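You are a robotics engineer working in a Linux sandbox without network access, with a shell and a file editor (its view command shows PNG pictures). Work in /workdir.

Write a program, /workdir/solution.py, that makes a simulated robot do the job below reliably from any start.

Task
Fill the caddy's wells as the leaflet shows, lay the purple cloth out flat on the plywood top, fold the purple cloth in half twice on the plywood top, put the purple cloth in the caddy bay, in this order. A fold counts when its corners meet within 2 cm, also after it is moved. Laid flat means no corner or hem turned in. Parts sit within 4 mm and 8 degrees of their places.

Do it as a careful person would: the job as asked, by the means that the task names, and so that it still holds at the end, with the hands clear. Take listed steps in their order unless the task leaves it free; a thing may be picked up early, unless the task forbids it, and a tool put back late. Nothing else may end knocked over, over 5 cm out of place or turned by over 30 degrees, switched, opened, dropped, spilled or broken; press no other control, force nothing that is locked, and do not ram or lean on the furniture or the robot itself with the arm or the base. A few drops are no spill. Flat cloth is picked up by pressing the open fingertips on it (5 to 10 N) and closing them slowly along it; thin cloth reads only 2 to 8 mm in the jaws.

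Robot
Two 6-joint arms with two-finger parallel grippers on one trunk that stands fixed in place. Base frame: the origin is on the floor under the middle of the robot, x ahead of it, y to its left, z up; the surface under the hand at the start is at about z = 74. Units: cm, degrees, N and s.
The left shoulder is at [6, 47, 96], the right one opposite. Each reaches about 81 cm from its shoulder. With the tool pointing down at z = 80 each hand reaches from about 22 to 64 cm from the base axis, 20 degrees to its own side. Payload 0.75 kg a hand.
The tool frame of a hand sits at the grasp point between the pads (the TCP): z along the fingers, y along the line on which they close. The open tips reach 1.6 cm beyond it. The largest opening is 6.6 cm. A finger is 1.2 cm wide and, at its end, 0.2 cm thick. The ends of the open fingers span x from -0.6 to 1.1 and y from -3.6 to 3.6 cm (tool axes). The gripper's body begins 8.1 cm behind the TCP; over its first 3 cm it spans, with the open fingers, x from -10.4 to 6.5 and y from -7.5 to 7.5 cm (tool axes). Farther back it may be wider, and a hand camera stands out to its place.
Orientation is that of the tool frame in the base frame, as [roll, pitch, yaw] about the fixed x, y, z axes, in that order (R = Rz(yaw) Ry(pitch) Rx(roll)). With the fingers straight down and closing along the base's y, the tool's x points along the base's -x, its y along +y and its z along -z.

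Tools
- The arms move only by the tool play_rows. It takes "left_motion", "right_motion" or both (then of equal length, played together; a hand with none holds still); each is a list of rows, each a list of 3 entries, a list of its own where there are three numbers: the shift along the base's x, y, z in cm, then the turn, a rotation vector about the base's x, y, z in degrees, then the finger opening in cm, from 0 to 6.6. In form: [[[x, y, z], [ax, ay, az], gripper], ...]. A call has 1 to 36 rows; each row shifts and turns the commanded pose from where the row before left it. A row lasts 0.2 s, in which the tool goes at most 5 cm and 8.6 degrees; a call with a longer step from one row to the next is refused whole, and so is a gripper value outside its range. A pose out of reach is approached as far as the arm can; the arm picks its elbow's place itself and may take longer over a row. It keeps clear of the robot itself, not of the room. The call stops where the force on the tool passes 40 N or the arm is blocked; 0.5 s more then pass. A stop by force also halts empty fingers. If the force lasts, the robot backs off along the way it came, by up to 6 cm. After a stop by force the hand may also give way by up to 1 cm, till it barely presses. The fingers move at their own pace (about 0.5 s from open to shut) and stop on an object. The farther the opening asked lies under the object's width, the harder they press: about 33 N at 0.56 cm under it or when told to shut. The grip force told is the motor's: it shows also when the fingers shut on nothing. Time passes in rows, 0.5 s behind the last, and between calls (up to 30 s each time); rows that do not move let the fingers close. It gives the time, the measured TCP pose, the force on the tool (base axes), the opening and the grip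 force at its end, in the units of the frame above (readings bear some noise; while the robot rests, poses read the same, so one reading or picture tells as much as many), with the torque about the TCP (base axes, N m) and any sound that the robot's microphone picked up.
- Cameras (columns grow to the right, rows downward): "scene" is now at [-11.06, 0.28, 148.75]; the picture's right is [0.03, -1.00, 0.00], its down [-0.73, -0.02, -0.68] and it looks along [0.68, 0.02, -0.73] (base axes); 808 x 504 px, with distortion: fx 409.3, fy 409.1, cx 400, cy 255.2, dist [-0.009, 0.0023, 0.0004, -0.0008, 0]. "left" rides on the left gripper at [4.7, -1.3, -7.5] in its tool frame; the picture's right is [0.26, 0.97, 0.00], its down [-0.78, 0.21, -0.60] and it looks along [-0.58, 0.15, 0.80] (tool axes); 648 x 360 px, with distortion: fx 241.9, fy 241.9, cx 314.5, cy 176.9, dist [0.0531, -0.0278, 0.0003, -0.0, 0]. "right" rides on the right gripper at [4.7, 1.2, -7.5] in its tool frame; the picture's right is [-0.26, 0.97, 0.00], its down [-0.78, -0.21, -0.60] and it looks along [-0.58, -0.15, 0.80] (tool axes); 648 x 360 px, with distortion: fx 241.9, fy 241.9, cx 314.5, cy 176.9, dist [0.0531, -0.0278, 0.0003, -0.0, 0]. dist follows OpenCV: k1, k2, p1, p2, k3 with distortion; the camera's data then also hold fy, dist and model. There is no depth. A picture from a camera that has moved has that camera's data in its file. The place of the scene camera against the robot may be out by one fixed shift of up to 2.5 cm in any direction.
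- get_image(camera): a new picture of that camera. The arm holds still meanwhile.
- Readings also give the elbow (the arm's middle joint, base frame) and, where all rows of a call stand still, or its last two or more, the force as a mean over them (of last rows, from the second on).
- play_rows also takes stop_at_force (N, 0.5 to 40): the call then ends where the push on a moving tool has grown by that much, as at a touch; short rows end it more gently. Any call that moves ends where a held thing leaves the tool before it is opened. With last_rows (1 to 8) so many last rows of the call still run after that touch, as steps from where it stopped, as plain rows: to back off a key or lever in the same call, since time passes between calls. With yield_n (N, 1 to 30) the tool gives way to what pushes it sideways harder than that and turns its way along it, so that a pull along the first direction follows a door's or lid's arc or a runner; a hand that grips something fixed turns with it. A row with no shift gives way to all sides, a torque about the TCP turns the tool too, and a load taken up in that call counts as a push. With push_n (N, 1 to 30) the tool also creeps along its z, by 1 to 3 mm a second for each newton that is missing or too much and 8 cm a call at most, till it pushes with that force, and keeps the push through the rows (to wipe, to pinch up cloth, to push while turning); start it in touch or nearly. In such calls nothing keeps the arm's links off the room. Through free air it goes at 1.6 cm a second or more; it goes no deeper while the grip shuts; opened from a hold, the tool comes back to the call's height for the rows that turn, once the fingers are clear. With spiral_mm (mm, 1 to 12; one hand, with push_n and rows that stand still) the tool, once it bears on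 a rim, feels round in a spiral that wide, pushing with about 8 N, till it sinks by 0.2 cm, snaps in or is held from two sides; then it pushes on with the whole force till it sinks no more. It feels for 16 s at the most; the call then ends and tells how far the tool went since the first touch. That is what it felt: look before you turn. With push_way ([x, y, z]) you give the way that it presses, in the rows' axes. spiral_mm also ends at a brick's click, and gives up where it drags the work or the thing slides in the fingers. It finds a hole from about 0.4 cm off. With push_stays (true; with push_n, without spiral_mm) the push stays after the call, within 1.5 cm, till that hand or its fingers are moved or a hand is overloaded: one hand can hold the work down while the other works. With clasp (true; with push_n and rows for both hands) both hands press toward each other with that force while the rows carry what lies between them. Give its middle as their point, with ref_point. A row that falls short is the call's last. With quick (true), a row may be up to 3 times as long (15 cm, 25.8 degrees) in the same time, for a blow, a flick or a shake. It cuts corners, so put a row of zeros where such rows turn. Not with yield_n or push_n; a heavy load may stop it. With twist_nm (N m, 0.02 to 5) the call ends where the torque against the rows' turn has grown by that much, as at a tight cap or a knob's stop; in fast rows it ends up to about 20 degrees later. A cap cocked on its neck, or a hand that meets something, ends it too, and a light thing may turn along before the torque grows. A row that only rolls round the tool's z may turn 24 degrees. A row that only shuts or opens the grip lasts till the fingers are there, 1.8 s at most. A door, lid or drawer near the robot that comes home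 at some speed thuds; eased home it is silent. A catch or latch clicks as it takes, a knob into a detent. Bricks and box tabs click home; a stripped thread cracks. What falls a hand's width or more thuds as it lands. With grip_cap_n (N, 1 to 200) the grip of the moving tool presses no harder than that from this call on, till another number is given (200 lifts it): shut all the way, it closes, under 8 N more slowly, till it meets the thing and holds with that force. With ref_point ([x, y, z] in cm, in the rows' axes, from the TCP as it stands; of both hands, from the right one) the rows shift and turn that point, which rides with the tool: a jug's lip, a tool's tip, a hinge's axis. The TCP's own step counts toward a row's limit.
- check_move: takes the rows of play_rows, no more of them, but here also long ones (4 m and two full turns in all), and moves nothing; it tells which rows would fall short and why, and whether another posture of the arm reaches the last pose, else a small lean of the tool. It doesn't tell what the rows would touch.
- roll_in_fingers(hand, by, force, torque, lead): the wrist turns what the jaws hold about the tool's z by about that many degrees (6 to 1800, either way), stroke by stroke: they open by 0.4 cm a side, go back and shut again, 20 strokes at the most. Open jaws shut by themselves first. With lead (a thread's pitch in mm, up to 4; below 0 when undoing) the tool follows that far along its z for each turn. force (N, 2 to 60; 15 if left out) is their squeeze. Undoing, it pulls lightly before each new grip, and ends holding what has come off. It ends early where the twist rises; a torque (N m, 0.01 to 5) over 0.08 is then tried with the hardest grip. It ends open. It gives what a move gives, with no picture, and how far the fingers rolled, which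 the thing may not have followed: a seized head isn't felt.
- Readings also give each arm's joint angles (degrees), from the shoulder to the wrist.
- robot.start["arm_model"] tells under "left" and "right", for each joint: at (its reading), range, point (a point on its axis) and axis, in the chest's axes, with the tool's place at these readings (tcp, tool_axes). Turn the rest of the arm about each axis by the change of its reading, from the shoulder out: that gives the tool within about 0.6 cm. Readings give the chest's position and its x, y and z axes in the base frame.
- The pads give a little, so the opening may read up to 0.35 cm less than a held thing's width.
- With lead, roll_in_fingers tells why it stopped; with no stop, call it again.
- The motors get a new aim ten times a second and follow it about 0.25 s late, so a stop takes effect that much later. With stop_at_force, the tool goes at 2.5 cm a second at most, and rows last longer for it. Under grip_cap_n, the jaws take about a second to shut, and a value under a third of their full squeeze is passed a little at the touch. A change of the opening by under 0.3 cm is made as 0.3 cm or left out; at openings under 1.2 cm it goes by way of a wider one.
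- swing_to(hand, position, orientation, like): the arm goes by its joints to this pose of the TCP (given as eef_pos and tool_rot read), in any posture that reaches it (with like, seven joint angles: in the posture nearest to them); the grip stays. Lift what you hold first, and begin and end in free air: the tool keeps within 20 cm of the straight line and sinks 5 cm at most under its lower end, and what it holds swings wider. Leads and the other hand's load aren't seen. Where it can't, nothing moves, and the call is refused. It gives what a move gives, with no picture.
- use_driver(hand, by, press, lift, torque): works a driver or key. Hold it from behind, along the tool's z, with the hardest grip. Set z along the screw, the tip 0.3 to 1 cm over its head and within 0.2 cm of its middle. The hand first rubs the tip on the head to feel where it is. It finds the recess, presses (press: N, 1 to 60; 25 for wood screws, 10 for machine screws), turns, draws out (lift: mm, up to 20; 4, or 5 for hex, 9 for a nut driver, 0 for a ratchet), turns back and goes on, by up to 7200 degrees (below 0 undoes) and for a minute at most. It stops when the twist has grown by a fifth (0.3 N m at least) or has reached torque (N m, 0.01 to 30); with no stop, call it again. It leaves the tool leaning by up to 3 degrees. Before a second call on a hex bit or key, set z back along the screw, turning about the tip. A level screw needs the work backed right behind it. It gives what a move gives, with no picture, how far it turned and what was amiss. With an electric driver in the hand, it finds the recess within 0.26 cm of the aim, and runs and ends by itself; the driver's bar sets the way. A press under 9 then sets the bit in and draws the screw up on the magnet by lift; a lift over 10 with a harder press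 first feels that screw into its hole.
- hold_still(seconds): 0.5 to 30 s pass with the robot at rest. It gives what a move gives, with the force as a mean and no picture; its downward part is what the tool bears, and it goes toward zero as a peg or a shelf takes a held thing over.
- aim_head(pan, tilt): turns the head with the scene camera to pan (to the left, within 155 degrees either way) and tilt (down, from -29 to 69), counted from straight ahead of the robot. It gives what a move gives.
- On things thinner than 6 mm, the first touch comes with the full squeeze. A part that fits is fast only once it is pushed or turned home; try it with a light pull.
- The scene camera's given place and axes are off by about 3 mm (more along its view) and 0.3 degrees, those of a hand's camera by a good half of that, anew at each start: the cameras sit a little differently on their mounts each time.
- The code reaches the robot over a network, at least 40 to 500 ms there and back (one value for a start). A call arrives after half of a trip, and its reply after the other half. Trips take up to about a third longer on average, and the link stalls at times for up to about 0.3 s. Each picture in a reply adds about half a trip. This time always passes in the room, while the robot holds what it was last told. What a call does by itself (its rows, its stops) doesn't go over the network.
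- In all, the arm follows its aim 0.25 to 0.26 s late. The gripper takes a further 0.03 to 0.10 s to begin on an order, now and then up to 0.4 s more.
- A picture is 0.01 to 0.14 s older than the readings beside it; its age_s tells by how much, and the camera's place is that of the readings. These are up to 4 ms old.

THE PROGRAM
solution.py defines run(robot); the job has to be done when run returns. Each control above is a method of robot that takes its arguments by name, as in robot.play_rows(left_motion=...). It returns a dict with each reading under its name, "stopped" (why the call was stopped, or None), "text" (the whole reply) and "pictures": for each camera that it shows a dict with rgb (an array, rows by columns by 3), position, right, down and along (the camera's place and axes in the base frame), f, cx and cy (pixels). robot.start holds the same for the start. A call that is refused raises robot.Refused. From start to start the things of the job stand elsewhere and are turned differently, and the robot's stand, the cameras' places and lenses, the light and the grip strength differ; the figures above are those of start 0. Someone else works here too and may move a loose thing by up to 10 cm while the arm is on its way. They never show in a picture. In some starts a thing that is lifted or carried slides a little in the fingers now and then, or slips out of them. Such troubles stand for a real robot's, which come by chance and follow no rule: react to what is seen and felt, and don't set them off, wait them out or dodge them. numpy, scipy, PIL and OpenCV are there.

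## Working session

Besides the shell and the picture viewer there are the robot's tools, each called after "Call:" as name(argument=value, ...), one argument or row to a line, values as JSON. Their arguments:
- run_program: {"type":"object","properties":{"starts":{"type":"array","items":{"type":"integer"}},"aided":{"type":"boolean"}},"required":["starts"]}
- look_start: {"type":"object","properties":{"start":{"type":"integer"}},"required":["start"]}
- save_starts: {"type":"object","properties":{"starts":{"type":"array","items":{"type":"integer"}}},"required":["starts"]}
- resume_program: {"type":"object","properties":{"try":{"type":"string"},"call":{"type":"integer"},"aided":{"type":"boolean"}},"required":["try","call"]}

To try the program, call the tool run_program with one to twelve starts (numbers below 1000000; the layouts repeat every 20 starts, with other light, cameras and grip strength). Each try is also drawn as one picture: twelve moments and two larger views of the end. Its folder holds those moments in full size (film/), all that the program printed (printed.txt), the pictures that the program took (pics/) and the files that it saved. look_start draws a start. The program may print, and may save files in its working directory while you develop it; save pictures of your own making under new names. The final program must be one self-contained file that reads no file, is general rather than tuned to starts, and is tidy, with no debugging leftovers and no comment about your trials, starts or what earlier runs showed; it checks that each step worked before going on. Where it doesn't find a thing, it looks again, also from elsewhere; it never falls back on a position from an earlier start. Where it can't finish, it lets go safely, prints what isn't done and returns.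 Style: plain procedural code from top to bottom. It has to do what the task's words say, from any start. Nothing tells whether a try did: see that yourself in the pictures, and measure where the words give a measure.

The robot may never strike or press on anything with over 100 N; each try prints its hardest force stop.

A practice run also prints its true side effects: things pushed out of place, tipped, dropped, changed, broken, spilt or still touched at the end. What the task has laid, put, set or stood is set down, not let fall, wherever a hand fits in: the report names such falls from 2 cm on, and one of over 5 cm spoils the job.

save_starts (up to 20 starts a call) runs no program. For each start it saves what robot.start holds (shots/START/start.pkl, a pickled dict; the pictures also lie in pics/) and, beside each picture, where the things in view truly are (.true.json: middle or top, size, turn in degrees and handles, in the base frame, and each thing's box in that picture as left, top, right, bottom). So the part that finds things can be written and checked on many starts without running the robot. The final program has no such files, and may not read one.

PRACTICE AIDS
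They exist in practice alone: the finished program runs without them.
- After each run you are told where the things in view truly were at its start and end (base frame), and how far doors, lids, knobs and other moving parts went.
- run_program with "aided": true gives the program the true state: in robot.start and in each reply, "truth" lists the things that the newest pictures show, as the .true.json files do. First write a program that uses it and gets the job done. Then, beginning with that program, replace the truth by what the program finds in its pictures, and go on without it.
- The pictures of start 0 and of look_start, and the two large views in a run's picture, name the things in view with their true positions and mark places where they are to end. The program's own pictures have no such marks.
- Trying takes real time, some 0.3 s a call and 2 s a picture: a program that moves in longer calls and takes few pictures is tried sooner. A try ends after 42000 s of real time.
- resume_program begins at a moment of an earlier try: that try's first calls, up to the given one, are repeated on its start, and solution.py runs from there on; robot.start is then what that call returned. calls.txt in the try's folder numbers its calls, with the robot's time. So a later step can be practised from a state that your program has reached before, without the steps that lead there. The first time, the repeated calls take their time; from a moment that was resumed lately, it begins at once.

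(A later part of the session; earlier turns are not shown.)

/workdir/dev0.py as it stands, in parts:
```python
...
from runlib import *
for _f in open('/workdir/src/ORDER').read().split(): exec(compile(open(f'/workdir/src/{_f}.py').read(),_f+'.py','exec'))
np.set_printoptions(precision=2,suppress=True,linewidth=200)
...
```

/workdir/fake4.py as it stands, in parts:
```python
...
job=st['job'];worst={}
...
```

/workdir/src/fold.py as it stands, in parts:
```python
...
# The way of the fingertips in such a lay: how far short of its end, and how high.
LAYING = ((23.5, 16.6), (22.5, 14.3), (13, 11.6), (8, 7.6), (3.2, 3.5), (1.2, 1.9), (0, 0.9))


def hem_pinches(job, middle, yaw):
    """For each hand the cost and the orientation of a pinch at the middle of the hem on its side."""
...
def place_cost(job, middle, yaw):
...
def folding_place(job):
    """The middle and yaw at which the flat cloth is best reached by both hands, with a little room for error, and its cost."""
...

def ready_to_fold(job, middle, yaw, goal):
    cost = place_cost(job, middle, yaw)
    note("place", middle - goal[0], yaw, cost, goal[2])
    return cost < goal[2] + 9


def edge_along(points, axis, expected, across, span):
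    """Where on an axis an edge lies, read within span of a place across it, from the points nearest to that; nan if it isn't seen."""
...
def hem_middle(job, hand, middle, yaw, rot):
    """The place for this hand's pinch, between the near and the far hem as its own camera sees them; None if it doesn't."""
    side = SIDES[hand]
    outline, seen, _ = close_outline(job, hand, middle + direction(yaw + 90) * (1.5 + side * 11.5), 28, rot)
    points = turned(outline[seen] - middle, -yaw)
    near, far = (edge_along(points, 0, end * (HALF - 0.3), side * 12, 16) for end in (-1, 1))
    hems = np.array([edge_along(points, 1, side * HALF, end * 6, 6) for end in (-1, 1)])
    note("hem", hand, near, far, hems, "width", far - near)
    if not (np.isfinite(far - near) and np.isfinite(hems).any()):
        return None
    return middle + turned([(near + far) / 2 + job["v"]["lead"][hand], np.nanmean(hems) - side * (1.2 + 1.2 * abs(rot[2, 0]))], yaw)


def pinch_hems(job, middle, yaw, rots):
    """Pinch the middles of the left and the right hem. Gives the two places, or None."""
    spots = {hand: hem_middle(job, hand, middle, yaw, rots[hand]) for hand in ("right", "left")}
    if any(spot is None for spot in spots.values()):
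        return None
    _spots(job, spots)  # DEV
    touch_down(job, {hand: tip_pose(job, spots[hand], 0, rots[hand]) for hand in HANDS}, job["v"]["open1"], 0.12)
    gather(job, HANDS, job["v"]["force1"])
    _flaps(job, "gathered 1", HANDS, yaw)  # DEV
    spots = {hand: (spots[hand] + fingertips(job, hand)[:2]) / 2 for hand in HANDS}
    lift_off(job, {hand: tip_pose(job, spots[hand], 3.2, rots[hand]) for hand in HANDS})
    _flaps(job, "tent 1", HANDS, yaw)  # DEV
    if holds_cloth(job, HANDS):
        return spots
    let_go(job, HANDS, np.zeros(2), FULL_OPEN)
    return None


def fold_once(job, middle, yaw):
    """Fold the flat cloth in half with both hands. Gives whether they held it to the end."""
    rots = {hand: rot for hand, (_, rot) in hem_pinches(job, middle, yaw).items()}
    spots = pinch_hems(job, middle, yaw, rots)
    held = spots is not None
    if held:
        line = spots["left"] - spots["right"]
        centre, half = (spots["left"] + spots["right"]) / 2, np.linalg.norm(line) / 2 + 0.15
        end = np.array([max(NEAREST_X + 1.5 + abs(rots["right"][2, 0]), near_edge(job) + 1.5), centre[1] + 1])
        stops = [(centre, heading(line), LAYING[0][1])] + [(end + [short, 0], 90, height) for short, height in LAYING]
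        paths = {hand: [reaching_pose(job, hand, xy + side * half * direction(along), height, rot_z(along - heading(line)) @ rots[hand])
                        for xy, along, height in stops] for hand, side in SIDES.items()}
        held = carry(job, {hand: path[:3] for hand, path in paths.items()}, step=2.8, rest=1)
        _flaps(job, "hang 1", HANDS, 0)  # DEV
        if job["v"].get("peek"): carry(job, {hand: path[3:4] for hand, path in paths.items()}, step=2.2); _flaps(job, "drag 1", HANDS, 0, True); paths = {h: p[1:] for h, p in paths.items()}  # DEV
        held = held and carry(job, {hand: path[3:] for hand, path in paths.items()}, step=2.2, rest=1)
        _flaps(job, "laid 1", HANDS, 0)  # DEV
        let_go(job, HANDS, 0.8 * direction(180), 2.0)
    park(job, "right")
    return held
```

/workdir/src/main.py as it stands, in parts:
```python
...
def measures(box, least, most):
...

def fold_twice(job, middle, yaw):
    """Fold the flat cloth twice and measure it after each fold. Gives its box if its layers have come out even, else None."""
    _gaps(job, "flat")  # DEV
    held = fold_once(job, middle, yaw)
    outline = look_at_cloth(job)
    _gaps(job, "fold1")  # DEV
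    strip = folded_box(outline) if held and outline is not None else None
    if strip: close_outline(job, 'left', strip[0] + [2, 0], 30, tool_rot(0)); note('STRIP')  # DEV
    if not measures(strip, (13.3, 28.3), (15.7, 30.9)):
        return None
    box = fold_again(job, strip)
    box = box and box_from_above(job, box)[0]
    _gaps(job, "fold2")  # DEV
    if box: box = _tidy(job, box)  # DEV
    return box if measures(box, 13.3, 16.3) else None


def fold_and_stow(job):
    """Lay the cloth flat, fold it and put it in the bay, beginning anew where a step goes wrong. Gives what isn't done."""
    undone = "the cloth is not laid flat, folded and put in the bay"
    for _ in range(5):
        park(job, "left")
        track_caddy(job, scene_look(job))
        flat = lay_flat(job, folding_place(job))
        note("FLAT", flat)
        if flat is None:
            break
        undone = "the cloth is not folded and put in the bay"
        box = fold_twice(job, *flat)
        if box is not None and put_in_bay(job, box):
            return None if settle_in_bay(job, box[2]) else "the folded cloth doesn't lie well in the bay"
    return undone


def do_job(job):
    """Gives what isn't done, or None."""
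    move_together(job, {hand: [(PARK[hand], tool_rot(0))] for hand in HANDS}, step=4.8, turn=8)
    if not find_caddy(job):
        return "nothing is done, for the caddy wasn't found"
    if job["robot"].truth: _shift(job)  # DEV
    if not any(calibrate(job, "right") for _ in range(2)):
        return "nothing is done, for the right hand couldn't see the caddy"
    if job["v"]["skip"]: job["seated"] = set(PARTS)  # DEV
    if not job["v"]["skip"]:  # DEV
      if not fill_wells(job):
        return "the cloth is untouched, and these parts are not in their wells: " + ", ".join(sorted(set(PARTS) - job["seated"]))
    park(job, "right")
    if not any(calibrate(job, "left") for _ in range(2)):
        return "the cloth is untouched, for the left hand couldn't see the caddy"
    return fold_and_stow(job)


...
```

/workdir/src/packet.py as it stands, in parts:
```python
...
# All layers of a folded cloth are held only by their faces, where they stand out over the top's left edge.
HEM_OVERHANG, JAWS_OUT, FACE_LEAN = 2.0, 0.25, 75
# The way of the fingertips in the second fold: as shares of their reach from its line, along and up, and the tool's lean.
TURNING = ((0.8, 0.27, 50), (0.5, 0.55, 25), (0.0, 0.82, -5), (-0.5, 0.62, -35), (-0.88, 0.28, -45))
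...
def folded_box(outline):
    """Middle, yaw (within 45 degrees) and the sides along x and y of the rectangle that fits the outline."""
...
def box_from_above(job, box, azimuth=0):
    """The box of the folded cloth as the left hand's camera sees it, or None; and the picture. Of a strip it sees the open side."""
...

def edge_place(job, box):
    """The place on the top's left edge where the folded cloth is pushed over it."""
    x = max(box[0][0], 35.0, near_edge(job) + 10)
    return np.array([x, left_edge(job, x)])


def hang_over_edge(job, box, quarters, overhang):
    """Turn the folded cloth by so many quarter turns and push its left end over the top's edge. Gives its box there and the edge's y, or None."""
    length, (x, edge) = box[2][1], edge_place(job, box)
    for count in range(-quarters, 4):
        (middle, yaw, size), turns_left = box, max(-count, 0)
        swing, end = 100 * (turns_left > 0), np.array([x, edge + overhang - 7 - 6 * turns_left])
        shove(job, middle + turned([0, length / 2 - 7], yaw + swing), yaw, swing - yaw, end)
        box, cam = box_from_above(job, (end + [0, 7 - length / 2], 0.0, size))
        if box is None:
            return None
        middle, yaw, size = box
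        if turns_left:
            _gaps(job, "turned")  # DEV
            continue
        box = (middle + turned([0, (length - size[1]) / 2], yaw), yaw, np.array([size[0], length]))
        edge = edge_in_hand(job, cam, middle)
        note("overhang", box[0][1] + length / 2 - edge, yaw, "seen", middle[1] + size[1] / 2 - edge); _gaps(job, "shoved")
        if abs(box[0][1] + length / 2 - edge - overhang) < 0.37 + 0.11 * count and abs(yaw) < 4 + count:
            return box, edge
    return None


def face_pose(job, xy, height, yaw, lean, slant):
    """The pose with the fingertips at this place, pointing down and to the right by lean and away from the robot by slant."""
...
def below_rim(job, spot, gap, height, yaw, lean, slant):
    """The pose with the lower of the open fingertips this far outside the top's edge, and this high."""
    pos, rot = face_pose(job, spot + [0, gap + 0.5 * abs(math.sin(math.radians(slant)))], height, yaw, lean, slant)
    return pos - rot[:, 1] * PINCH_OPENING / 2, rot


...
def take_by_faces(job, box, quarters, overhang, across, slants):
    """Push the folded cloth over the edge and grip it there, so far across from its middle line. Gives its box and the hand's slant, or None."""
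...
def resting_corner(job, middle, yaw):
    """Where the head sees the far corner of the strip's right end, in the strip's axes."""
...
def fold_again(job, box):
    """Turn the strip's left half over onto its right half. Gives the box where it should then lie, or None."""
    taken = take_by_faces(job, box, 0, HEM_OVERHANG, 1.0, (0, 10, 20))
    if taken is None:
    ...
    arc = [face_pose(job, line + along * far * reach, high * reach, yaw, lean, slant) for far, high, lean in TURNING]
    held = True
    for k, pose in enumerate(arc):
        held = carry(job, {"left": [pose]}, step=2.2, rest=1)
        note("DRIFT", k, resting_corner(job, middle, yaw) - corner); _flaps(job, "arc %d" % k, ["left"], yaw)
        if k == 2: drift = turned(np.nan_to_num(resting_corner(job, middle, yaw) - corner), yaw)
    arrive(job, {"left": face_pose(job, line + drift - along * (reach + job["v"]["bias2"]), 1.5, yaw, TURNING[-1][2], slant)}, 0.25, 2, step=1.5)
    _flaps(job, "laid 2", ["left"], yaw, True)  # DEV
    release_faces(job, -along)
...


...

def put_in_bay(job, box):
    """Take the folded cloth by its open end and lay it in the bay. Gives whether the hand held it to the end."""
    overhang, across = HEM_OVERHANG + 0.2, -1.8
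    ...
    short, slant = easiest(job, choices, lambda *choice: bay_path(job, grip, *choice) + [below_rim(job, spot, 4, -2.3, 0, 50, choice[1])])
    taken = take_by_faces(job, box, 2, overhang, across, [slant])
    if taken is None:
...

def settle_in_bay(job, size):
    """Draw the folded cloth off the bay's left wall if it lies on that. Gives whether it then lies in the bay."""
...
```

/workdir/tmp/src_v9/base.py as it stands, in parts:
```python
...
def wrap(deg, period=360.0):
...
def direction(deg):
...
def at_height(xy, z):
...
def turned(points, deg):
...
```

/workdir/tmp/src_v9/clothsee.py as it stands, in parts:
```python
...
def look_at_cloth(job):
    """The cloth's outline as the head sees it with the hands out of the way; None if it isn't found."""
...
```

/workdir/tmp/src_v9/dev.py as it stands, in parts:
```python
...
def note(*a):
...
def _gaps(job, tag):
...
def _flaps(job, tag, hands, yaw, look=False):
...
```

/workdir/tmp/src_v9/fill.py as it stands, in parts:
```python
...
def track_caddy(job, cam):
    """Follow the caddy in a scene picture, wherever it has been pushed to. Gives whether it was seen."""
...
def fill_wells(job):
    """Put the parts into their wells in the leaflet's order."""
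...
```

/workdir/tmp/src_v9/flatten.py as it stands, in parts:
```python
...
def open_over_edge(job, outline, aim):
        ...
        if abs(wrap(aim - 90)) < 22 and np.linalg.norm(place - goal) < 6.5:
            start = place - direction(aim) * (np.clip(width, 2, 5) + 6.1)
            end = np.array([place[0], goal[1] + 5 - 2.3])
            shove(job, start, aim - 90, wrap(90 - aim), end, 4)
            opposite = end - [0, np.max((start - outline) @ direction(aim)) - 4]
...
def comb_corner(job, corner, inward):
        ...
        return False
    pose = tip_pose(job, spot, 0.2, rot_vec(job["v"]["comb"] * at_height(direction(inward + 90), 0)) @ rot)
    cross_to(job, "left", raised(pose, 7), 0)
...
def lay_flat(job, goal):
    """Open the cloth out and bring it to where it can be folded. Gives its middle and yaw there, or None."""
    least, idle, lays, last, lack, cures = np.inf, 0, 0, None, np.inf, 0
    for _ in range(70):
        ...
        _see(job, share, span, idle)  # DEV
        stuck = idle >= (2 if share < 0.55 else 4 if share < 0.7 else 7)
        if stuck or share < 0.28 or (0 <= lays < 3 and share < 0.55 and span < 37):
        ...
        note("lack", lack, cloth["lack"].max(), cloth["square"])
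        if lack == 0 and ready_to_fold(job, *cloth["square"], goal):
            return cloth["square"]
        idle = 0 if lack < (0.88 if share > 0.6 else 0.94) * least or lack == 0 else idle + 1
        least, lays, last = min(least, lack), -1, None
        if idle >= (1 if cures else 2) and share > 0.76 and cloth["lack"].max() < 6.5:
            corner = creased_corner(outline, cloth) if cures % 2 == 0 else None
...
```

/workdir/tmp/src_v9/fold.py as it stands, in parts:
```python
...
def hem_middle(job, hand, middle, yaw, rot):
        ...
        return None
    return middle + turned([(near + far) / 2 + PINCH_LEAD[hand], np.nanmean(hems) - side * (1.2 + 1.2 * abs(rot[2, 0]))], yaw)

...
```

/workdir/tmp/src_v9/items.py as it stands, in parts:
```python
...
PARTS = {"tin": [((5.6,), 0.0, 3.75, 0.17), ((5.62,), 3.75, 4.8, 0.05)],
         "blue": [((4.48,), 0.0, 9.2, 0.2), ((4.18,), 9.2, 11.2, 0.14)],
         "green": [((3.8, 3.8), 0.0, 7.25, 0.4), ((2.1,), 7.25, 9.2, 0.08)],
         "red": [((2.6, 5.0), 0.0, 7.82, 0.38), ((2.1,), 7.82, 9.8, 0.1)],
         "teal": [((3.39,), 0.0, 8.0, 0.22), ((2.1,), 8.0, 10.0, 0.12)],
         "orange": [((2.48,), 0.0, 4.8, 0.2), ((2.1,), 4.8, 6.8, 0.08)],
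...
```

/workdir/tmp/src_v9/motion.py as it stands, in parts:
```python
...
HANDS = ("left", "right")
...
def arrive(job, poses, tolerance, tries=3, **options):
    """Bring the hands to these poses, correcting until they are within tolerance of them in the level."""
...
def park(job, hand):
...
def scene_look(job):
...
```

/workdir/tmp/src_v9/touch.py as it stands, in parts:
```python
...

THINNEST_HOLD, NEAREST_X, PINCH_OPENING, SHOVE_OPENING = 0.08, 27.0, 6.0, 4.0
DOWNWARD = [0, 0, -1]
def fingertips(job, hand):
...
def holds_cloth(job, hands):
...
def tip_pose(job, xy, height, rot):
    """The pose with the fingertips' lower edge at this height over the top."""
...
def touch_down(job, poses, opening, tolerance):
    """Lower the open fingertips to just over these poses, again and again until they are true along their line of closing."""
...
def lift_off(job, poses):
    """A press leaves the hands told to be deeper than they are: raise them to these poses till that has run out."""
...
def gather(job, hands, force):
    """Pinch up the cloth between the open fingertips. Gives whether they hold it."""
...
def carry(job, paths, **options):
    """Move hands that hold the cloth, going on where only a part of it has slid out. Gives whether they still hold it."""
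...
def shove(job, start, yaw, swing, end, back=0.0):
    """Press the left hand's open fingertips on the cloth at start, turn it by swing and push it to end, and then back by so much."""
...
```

View /workdir/tmp/b.png

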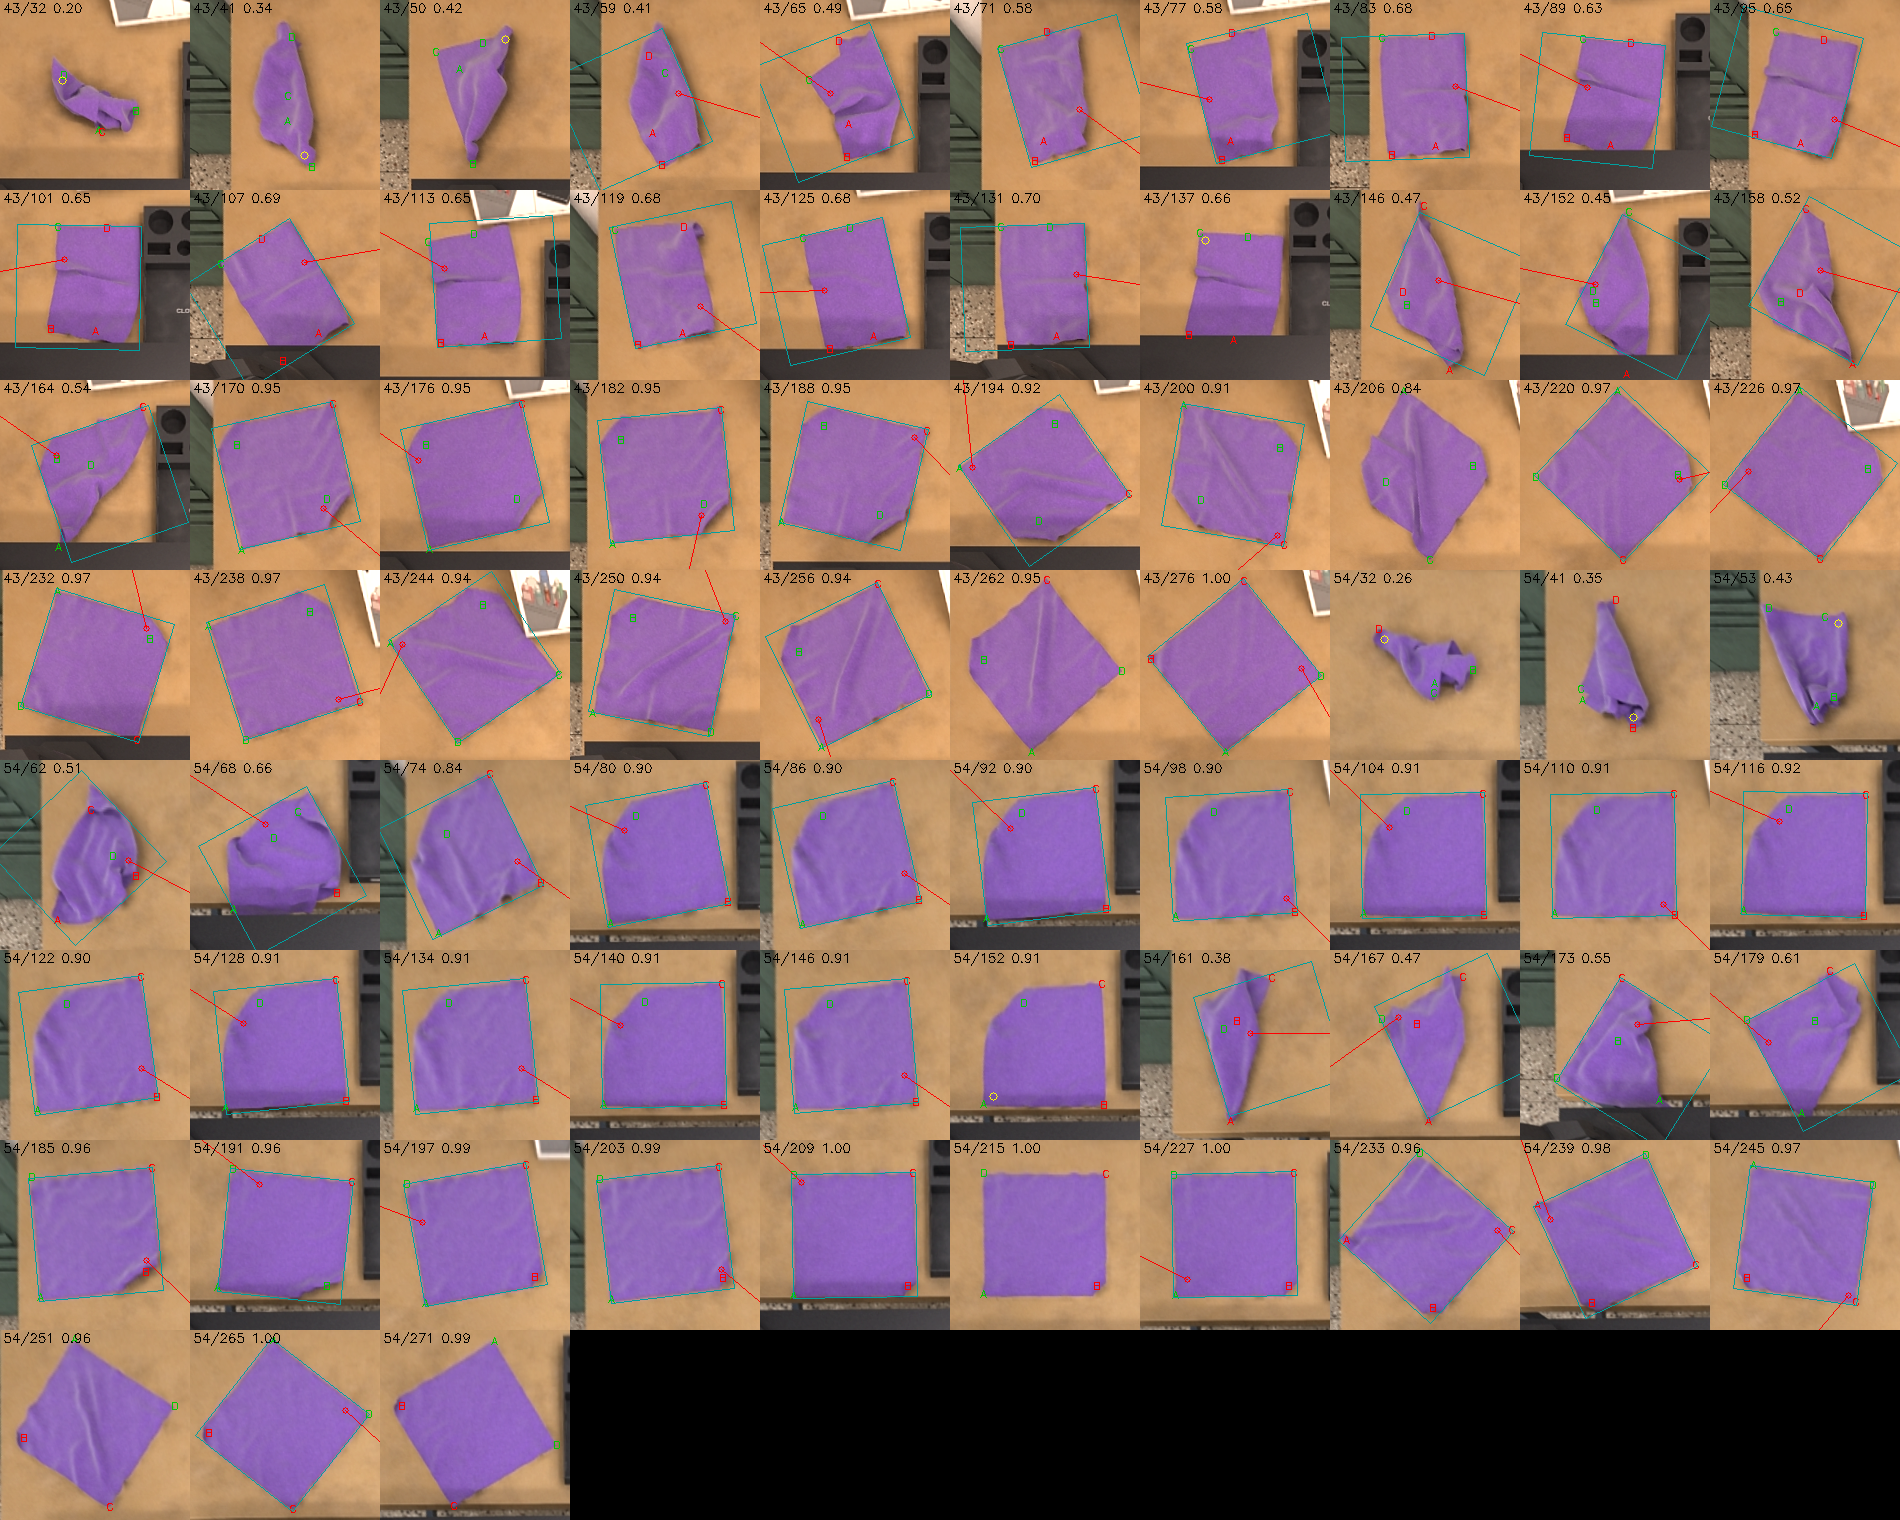

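```bash
cd /workdir && python3 - <<'E'
def sub(p,*pairs):
    p='/workdir/src/'+p;s=open(p).read()
    for a,b in zip(pairs[::2],pairs[1::2]):
        assert s.count(a)==1,(p,a,s.count(a))
        s=s.replace(a,b)
    open(p,'w').write(s)
sub('touch.py','THINNEST_HOLD, NEAREST_X, PINCH_OPENING, SHOVE_OPENING = 0.08, 27.0, 6.0, 4.0','THINNEST_HOLD, NEAREST_X, SHOVE_OPENING = 0.08, 27.0, 4.0')
sub('fold.py','job["v"]["lead"][hand]','PINCH_LEAD[hand]',
'''LAYING = ((23.5, 16.6), (22.5, 14.3), (13, 11.6), (8, 7.6), (3.2, 3.5), (1.2, 1.9), (0, 0.9))
''','''LAYING = ((23.5, 16.6), (22.5, 14.3), (13, 11.6), (8, 7.6), (3.2, 3.5), (1.2, 1.9), (0, 0.9))
# A narrow pinch raises a single sharp ridge. A pressing hand tips forward, so the pinch is set a little beyond the middle.
PINCH_OPENING, PINCH_LEAD = 4.1, {"left": 0.25, "right": 0.35}
''',
'''    touch_down(job, {hand: tip_pose(job, spots[hand], 0, rots[hand]) for hand in HANDS}, job["v"]["open1"], 0.12)
    gather(job, HANDS, job["v"]["force1"])
    _flaps(job, "gathered 1", HANDS, yaw)  # DEV
    spots = {hand: (spots[hand] + fingertips(job, hand)[:2]) / 2 for hand in HANDS}
    lift_off(job, {hand: tip_pose(job, spots[hand], 3.2, rots[hand]) for hand in HANDS})
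    _flaps(job, "tent 1", HANDS, yaw)  # DEV
    if holds_cloth(job, HANDS):
        return spots
''','''    empty, places = list(HANDS), {}
    for force in (10, 16):
        touch_down(job, {hand: tip_pose(job, spots[hand], 0, rots[hand]) for hand in empty}, PINCH_OPENING, 0.12)
        gather(job, empty, force)
        _flaps(job, "gathered 1", HANDS, yaw)  # DEV
        places |= {hand: (spots[hand] + fingertips(job, hand)[:2]) / 2 for hand in empty}
        lift_off(job, {hand: tip_pose(job, places[hand], 1.5, rots[hand]) for hand in empty})
        _flaps(job, "tent 1", HANDS, yaw)  # DEV
        empty = [hand for hand in HANDS if not holds_cloth(job, [hand])]
        if not empty:
            return places
''',
'''        if job["v"].get("peek"): carry(job, {hand: path[3:4] for hand, path in paths.items()}, step=2.2); _flaps(job, "drag 1", HANDS, 0, True); paths = {h: p[1:] for h, p in paths.items()}  # DEV
''','',
'''def ready_to_fold(job, middle, yaw, goal):
    cost = place_cost(job, middle, yaw)
    note("place", middle - goal[0], yaw, cost, goal[2])
    return cost < goal[2] + 9


''','')
sub('flatten.py','job["v"]["comb"]','4',
'least, idle, lays, last, lack, cures = np.inf, 0, 0, None, np.inf, 0','least, idle, lays, last, lack, cures, leeway = np.inf, 0, 0, None, np.inf, 0, 9',
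'stuck = idle >= (2 if share < 0.55 else 4 if share < 0.7 else 7)','stuck = idle >= (2 if share < 0.55 else 3 if share < 0.76 else 7)',
'''        if lack == 0 and ready_to_fold(job, *cloth["square"], goal):
            return cloth["square"]
''','''        if lack == 0:
            note("place", cloth["square"][0] - goal[0], cloth["square"][1], place_cost(job, *cloth["square"]), goal[2], leeway)
            if place_cost(job, *cloth["square"]) < goal[2] + leeway:
                return cloth["square"]
            leeway = min(leeway + 2, 25)
''',
'and cloth["lack"].max() < 6.5:','and cloth["lack"].max() < (10.5 if share > 0.82 else 6.5):',
'''            start = place - direction(aim) * (np.clip(width, 2, 5) + 6.1)
''','''            start = place - direction(aim) * (np.clip(width, 2, 7) + 6.1)
''',
'shove(job, start, aim - 90, wrap(90 - aim), end, 4)','shove(job, start, aim - 90, wrap(90 - aim), end, np.clip(width - 1, 4, 6))')
s=open('/workdir/src/packet.py').read()
s=s.replace('PINCH_OPENING','FACE_OPENING')
open('/workdir/src/packet.py','w').write(s)
sub('packet.py','HEM_OVERHANG, JAWS_OUT, FACE_LEAN = 2.0, 0.25, 75\n','''HEM_OVERHANG, JAWS_OUT, FACE_LEAN, FACE_OPENING = 2.0, 0.25, 75, 6.0
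# The upper half is laid so much longer than the lower, for it creeps back when the cloth is carried.
UPPER_LEAD = 0.35
''',
'''    held = True
    for k, pose in enumerate(arc):
        held = carry(job, {"left": [pose]}, step=2.2, rest=1)
        note("DRIFT", k, resting_corner(job, middle, yaw) - corner); _flaps(job, "arc %d" % k, ["left"], yaw)
        if k == 2: drift = turned(np.nan_to_num(resting_corner(job, middle, yaw) - corner), yaw)
    arrive(job, {"left": face_pose(job, line + drift - along * (reach + job["v"]["bias2"]), 1.5, yaw, TURNING[-1][2], slant)}, 0.25, 2, step=1.5)
''','''    carry(job, {"left": arc[:3]}, step=2.2, rest=1)
    drift = turned(np.nan_to_num(resting_corner(job, middle, yaw) - corner), yaw)
    note("DRIFT", drift); _flaps(job, "arc 2", ["left"], yaw)
    held = carry(job, {"left": [(pos + at_height(drift, 0), rot) for pos, rot in arc[3:]]}, step=2.2)
    arrive(job, {"left": face_pose(job, line + drift - along * (reach + UPPER_LEAD), 1.5, yaw, TURNING[-1][2], slant)}, 0.25, 2, step=1.5)
''',
'''def edge_place(job, box):''','''def box_on_top(job):
    """The box of the folded cloth as the head sees it, or None."""
    outline = look_at_cloth(job)
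    return None if outline is None else folded_box(outline)


def measured_box(job, expected):
    """The box from above and the picture; where the cloth doesn't lie as expected, the head looks for it first."""
    box, cam = box_from_above(job, expected)
    if box is None or np.abs(box[2] - expected[2]).max() > 2 or np.linalg.norm(box[0] - expected[0]) > 4:
        box = box_on_top(job)
        note("LOOK AGAIN", expected, box)
        if box is not None:
            box, cam = box_from_above(job, box)
    return box, cam


def edge_place(job, box):''',
'box, cam = box_from_above(job, (end + [0, 7 - length / 2], 0.0, size))\n        if box is None:','box, cam = measured_box(job, (end + [0, 7 - length / 2], 0.0, size))\n        if box is None or abs(box[2][1] - length) > 4:',
'''def put_in_bay(job, box):
    """Take the folded cloth by its open end and lay it in the bay. Gives whether the hand held it to the end."""''','''def put_in_bay(job, box, quarters):
    """Take the folded cloth by its open end, so many quarter turns from the left, and lay it in the bay. Gives whether the hand held it."""''',
'taken = take_by_faces(job, box, 2, overhang','taken = take_by_faces(job, box, quarters, overhang')
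s=open('/workdir/src/main.py').read()
a=s.index('def fold_twice');b=s.index('def do_job')
s=s[:a]+'''def fold_twice(job, middle, yaw):
    """Fold the flat cloth in half and, if its layers have come out even, once more. Gives its box then, or None."""
    _gaps(job, "flat")  # DEV
    strip = box_on_top(job) if fold_once(job, middle, yaw) else None
    _gaps(job, "fold1")  # DEV
    if strip: note('STRIP', box_from_above(job, strip)[0])  # DEV
    box = fold_again(job, strip) if measures(strip, (13.3, 28.3), (15.7, 30.9)) else None
    box = box and measured_box(job, box)[0]
    _gaps(job, "fold2")  # DEV
    return box


def fold_and_stow(job):
    """Lay the cloth flat, fold it and put it in the bay, beginning anew where a step goes wrong. Gives what isn't done."""
    undone, box = "the cloth is not laid flat, folded and put in the bay", None
    for _ in range(6):
        park(job, "left")
        track_caddy(job, scene_look(job))
        quarters = 0
        if not measures(box, 12.5, 17.5):
            flat = lay_flat(job, folding_place(job))
            note("FLAT", flat)
            if flat is None:
                break
            undone, box, quarters = "the cloth is not folded and put in the bay", fold_twice(job, *flat), 2
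        if measures(box, 12.5, 17.5):
            if put_in_bay(job, box, quarters):
                if not settle_in_bay(job, box[2]):
                    return "the folded cloth doesn't lie well in the bay"
                return None if measures(box, 13.3, 16.3) else "the corners of the cloth in the bay may not meet"
            undone, box = "the folded cloth is not in the bay", box_on_top(job)
    return undone


'''+s[b:]
s=s.replace('''    if job["v"]["skip"]: job["seated"] = set(PARTS)  # DEV
    if not job["v"]["skip"]:  # DEV
      if not fill_wells(job):
''','''    if job["v"]["skip"]: job["seated"] = set(PARTS)  # DEV
    if not fill_wells(job):
''')
open('/workdir/src/main.py','w').write(s)
E
sed -n '/^def fill_wells/,$p' src/fill.py; cat src/calib.py; cat fake4.py
```

```text
def fill_wells(job):
    """Put the parts into their wells in the leaflet's order."""
    survey(job)
    for name in [name for step in LEAFLET_STEPS for name in step]:
        for _ in range(5):
            if name in job["seated"]:
                break
            if job["time"] > DEV_LIMIT: return False  # DEV
            if name not in job["loose"] or not transfer_part(job, name):
                survey(job)
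    return len(job["seated"]) == len(PARTS)


# ------------------------------------------ fitting the arms to the caddy

# Views of the caddy for an arm: turn from the line shoulder-caddy, tilt of the tool, distance of the camera.
CALIBRATION_VIEWS = [(0, 12, 29), (-65, 8, 26), (-35, 32, 23), (0, 40, 31), (35, 32, 23), (65, 8, 26)]


def find_caddy(job):
    """Find the caddy, the top and the leaflet in the scene picture, trying other head poses if need be."""
    for pan, tilt in ((0, 49), (-12, 45), (12, 54), (0, 40)):
        take_readings(job, job["robot"].aim_head(pan=pan, tilt=tilt))
        job["scene_error"] = np.zeros(6)
        cam = scene_look(job)
        fitted, caddy, _, count, share = fit_caddy(cam, search_caddy(cam, job["table"]),
                                                   [0.01, 0.01, 1.5, 0.3, 0.3, 0.01, 3, 3, 5], (4, 3, 2, 2))
        note("caddy", caddy["pos"], caddy["yaw"], count, share)
        if count > 120 and share > 0.6:
            job["caddy"] = caddy
            job["scene_error"] = np.r_[fitted["pos"] - cam["pos"], vec_rot(fitted["axes"].T @ cam["axes"])]
            job["light"]["scene"] = fitted["light"] = light_of(fitted, beside_caddy(job))
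            if fitted["light"] and find_top(job, fitted):
                return True
    return False


def add_sighting(job, cam, settled):
    """Fit the hand's camera to the caddy it sees, and the arm's errors to all such fits."""
    arm = job[cam["hand"]]
    spread = [0.6] * 3 + [1.5] * 3 if settled else [1.8] * 3 + [4.0] * 3
    start = coarse_turn(cam, job["caddy"], 3.0 if settled else 10.5)
    fitted, _, information, count, share = fit_caddy(cam, job["caddy"], spread + [1e-3] * 3, start=start)
    if count < 150 or share < 0.65:
        note("no sighting", count, share)
        return False
    doubt = 0.3 * np.linalg.inv(information + 1e-3 * np.eye(6)) + np.diag([0.02] * 3 + [0.05] * 3) ** 2
    sightings = arm["sightings"] + [(cam["q"], fitted["pos"], fitted["axes"], np.linalg.cholesky(np.linalg.inv(doubt)).T)]
    errors, misses = fit_errors(cam["hand"], arm["errors"], arm["mount"], sightings)
    note("sighting", count, share, "shift", fitted["pos"] - cam["pos"], "misses", misses.round(1))
    if misses.max() > 7:
        return False
    arm.update(errors=errors, sightings=sightings)
    return True


def calibration_pose(job, hand, swing, tilt, distance):
    """The reachable pose, high over the parts, that is nearest to the wanted view of the caddy."""
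    target = caddy_point(job["caddy"], 6, 0, CADDY_HEIGHT)
    toward = heading(target - SHOULDER[hand])
    best = (np.inf, None)
    for share in (1.0, 0.8, 0.6, 0.4):
        for more_tilt in (0, 7, 14, 21, 28):
            for farther in (0, 3, 6, 10, 15):
                pos, rot = viewing_pose(job, hand, target, distance + farther,
                                        tool_rot(toward + swing * share, tilt + more_tilt))
                cost = 30 * (1 - share) + 0.5 * more_tilt + farther
                if (cost < best[0] and pos[2] > job["table"] + 18 and 23 < pos[0] < target[0] + 7
                        and joint_margin(joints_at(job, hand, pos, rot)) > 3):
                    best = (cost, (pos, rot))
    return best[1]


def calibrate(job, hand):
    """Look at the caddy from several sides to learn where the hand truly is."""
    lights = []
    for view in CALIBRATION_VIEWS:
        pose = calibration_pose(job, hand, *view)
        if pose is not None:
            cross_to(job, hand, pose, FULL_OPEN, rest=2)
            cam = hand_look(job, hand)
            add_sighting(job, cam, len(job[hand]["sightings"]) >= 3)
            lights.append(light_of(placed_camera(job, cam), beside_caddy(job)))
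    lights = [light for light in lights if light]
    if lights:
        job["light"][hand] = (np.median([light[0] for light in lights], 0), np.median([light[1] for light in lights]))
    return len(job[hand]["sightings"]) >= 3 and bool(lights)
# dry run of the cloth steps with a drawn cloth: fake4.py LAYOUT
import sys,os,numpy as np,lib0,cv2
src=open('/workdir/solution.py').read();G={};exec(compile(src,'solution.py','exec'),G)
S,T=lib0.load(int(sys.argv[1]));os.chdir('/tmp')
A=np.array
st={'poly':A([[38,20],[55,24],[50,38],[40,36.]]),'n':0}
class Fake:
    class Refused(Exception): pass
    def __init__(s):
        s.start=dict(S,truth=list(T.values()))
        s.pose={h:G['reading'](s.start,h) for h in ('left','right')};s.cmd=dict(s.pose);s.g={'left':6.6,'right':6.6};s.t=0;s.first=True
        s.mount={}
        for h in s.pose:
            c=G['camera_of'](S['pictures'][h]);p,r=s.pose[h];s.mount[h]=(r.T@(c['pos']-p),c['axes']@r)
    def rep(s):
        d=dict(t=s.t,stopped=None,text='',pictures={},truth=list(T.values()))
        for h,(p,r) in s.pose.items():
            d.update({h+'_eef_pos':list(p),h+'_tool_rot':list(G['Rotation'].from_matrix(r).as_euler('xyz',degrees=True)),h+'_opening':max(.2,s.g[h]),h+'_contact_force':[0,0,0],h+'_gripper_force':0})
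        return d
    def play_rows(s,**k):
        n=0
        for h in s.pose:
            rows=k.get(h+'_motion',[]);assert len(rows)<=36;n=max(n,len(rows))
            for a,b,g in rows:
                assert np.linalg.norm(a)<=5 and np.linalg.norm(b)<=8.6 and 0<=g<=6.6,(a,b,g)
                s.cmd[h]=(s.cmd[h][0]+a,G['rot_vec'](b)@s.cmd[h][1]);s.g[h]=g
                qc=G['inverse'](h,*s.cmd[h]);q=G['inverse'](h,*s.pose[h]);one=np.ones(6)
                s.pose[h]=G['forward'](h,np.clip(q,qc-G['joint_lead'](qc,one),qc-G['joint_lead'](qc,-one)))
                st.setdefault('track',[]).append((h,s.pose[h],g))
        s.t+=.2*n+.6
        return s.rep()
    def aim_head(s,**k): return s.rep()
    def hold_still(s,**k): return s.rep()
    def get_image(s,camera):
        p=dict(S['pictures'][camera])
        if s.first: s.first=False
        else:
            if camera!='scene':
                pos,rot=s.pose[camera];m=s.mount[camera];ax=m[1]@rot.T
                p.update(position=pos+rot@m[0],right=ax[0],down=ax[1],along=ax[2])
            cam=G['camera_of'](p);im=np.full(p['rgb'].shape,(200,170,125),np.uint8);im[:30]=120
            P=st['poly'];P=np.vstack([np.linspace(a,b,20) for a,b in zip(P,np.roll(P,-1,0))])
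            if camera=='scene': cam=G['moved'](cam,st['job']['scene_error'])
            cv2.fillPoly(im,[(G['project'](cam,np.c_[P,np.full(len(P),74.2)])*8).astype(np.int32)],(120,70,150),cv2.LINE_AA,3);p['rgb']=im
        return dict(s.rep(),pictures={camera:p})
def after(name,fn):
    f=G[name]
    def g(job,*a):
        st['job']=job;t0=job['time'];r=f(job,*a);fn(job,r,*a);print(name,round(job['time']-t0,1),r if name!='find_caddy' else '');return r
    G[name]=g
box=G['box_corners']
G['calibrate']=lambda job,h:True
after('find_caddy',lambda *a:0)
G['track_caddy']=lambda *a:True
after('folding_place',lambda job,r:st.update(goal=r))
after('hang_and_lay',lambda job,*a:st.update(poly=A([[26,45],[54,33],[66,45],[54,57.]])))
def slid(job,r,start,end,*more):
    if more: st['poly']=st['poly']+end-start; return
    st['n']+=1;n=st['n']
    cutbox=lambda m,y,c:m+G['turned'](A([[15,15-c],[15-c,15],[-15,15],[-15,-15],[15,-15]]),y)
    if n<=3: st['poly']=cutbox(A([45,40]),20,2.3)
    elif n<=4: st['poly']=box(A([45,40]),20,(27,30))
    elif n<=7: st['poly']=box(A([45,40]),20,(27,30))
    elif n<=8: st['poly']=box(A([47,G['left_edge'](job,47)-19]),100,(27,30))
    elif n<=9: st['poly']=cutbox(A([45,40]),20,2.3)
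    elif n<=11: st['poly']=cutbox(A([45,40]),20,2.3)
    elif n<=12: st['poly']=box(A([45,40]),20,(30,30))
    else: st['poly']=box(st['goal'][0]+[.5,.4],2,(30,30))
after('comb_corner',lambda *a:0)
after('slide',slid)
after('fold_once',lambda job,*a:st.update(poly=box(A([max(29.5,G['near_edge'](job)+1)+7,st['goal'][0][1]+1]),1,(14.8,29.7))))
after('fold_again',lambda job,r,*a:st.update(poly=box(r[0]+[.2,.2],1,(14.8,14.8))))
after('shove',lambda job,r,start,yaw,swing,end,back=0:st.update(poly=G['turned'](st['poly']-start,swing*.88+.7)+end+[.1,-.1]))
after('put_in_bay',lambda job,*a:st.update(poly=box(G['bay_middle'](job)+[0,1.5],1,(14.8,14.8))))
if os.path.exists('log.txt'): os.remove('log.txt')
G['run'](Fake())
job=st['job'];worst={}
for h,(p,r),g in st['track']:
    P=p+G['hand_points'](round(g,1))@r.T
    for k,v in (('things',G['clearance'](job,P).min()),('caddy',G['caddy_distance'](job,P).min()),('margin',G['joint_margin'](G['inverse'](h,p,r)))):
        if v<worst.get((h,k),(99,))[0]: worst[h,k]=(round(float(v),1),p.round(0).tolist())
print(worst)
```

```bash
cd /workdir && cp -r src tmp/src_v10 && cat src/ORDER && wc -l src/*.py && cat mk.sh && ls exp_*.py && cat exp_k5.py 2>/dev/null; cat src/main.py
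```

```text
base camera colours caddy items room partsee motion calib grasp fill clothsee touch flatten fold packet main
   189 src/base.py
   159 src/caddy.py
    76 src/calib.py
   139 src/camera.py
   125 src/clothsee.py
    47 src/colours.py
   130 src/dev.py
   349 src/fill.py
   278 src/flatten.py
    96 src/fold.py
   102 src/grasp.py
   119 src/items.py
    73 src/main.py
   283 src/motion.py
   252 src/packet.py
   189 src/partsee.py
   152 src/room.py
   161 src/touch.py
  2919 total
#!/bin/sh
# mk.sh exp.py : dev build
cd /workdir
cat $(for m in $(cat src/ORDER); do echo src/$m.py; done) src/dev.py "$@" > solution.py && python3 -m py_compile solution.py && wc -l solution.py
exp_c1.py
exp_c2.py
exp_c3.py
exp_c4.py
exp_c5.py
exp_cal.py
exp_common.py
exp_common2.py
exp_common3.py
exp_common4.py
exp_common5.py
exp_f1.py
exp_f2.py
exp_f3.py
exp_f4.py
exp_f5.py
exp_f6.py
exp_f7.py
exp_f8.py
exp_fine.py
exp_g1.py
exp_g2.py
exp_i1.py
exp_k1.py
exp_k2.py
exp_k3.py
exp_k4.py
exp_k5.py
exp_m1.py
exp_p1.py
exp_scoop.py


DEV_LIMIT = 640
BASE = dict(skip=True, comb=4, bias2=0.35, tidy=True)
VARIANTS = [dict(), dict(comb=0)]


def _variant(job):
    layout = _layout(job)
    v = BASE | VARIANTS[[0, 1, 2, 4, 6, 7, 8, 10, 12, 15, 16, 17, 3, 5, 9, 11, 13, 14, 18, 19].index(layout) % len(VARIANTS)]
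    note('LAYOUT', layout, v)
    return v


def _tidy(job, box):
    if not job['v']['tidy'] or box[2].max() > 17: return box
    corner = box_corners(*box)[3]
    comb_corner(job, corner, box[1] + 135)
    box = box_from_above(job, box)[0]
    _gaps(job, 'tidied')
    return box


# ------------------------------------------------------------ the whole job


def measures(box, least, most):
    note("measures", box and box[2])
    return box is not None and np.all(box[2] > least) and np.all(box[2] < most)


def fold_twice(job, middle, yaw):
    """Fold the flat cloth in half and, if its layers have come out even, once more. Gives its box then, or None."""
    _gaps(job, "flat")  # DEV
    strip = box_on_top(job) if fold_once(job, middle, yaw) else None
    _gaps(job, "fold1")  # DEV
    if strip: note('STRIP', box_from_above(job, strip)[0])  # DEV
    box = fold_again(job, strip) if measures(strip, (13.3, 28.3), (15.7, 30.9)) else None
    box = box and measured_box(job, box)[0]
    _gaps(job, "fold2")  # DEV
    return box


def fold_and_stow(job):
    """Lay the cloth flat, fold it and put it in the bay, beginning anew where a step goes wrong. Gives what isn't done."""
    undone, box = "the cloth is not laid flat, folded and put in the bay", None
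    for _ in range(6):
        park(job, "left")
        track_caddy(job, scene_look(job))
        quarters = 0
        if not measures(box, 12.5, 17.5):
            flat = lay_flat(job, folding_place(job))
            note("FLAT", flat)
            if flat is None:
                break
            undone, box, quarters = "the cloth is not folded and put in the bay", fold_twice(job, *flat), 2
        if measures(box, 12.5, 17.5):
            if put_in_bay(job, box, quarters):
                if not settle_in_bay(job, box[2]):
                    return "the folded cloth doesn't lie well in the bay"
                return None if measures(box, 13.3, 16.3) else "the corners of the cloth in the bay may not meet"
            undone, box = "the folded cloth is not in the bay", box_on_top(job)
    return undone


def do_job(job):
    """Gives what isn't done, or None."""
    move_together(job, {hand: [(PARK[hand], tool_rot(0))] for hand in HANDS}, step=4.8, turn=8)
    if not find_caddy(job):
        return "nothing is done, for the caddy wasn't found"
    if job["robot"].truth: _shift(job)  # DEV
    if not any(calibrate(job, "right") for _ in range(2)):
        return "nothing is done, for the right hand couldn't see the caddy"
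    if job["v"]["skip"]: job["seated"] = set(PARTS)  # DEV
    if not fill_wells(job):
        return "the cloth is untouched, and these parts are not in their wells: " + ", ".join(sorted(set(PARTS) - job["seated"]))
    park(job, "right")
    if not any(calibrate(job, "left") for _ in range(2)):
        return "the cloth is untouched, for the left hand couldn't see the caddy"
    return fold_and_stow(job)


def run(robot):
    robot = _Spy(robot)  # DEV
    job = new_job(robot)
    job["v"] = _variant(job)  # DEV
    try:
        undone = do_job(job)
        for hand in HANDS:
            park(job, hand)
    except robot.Refused as refusal:
        undone = f"the job was broken off, for a move was refused ({refusal})"
    print("Not done: " + undone if undone else "Done.")
    note("END", undone); _gaps(job, "end")
```

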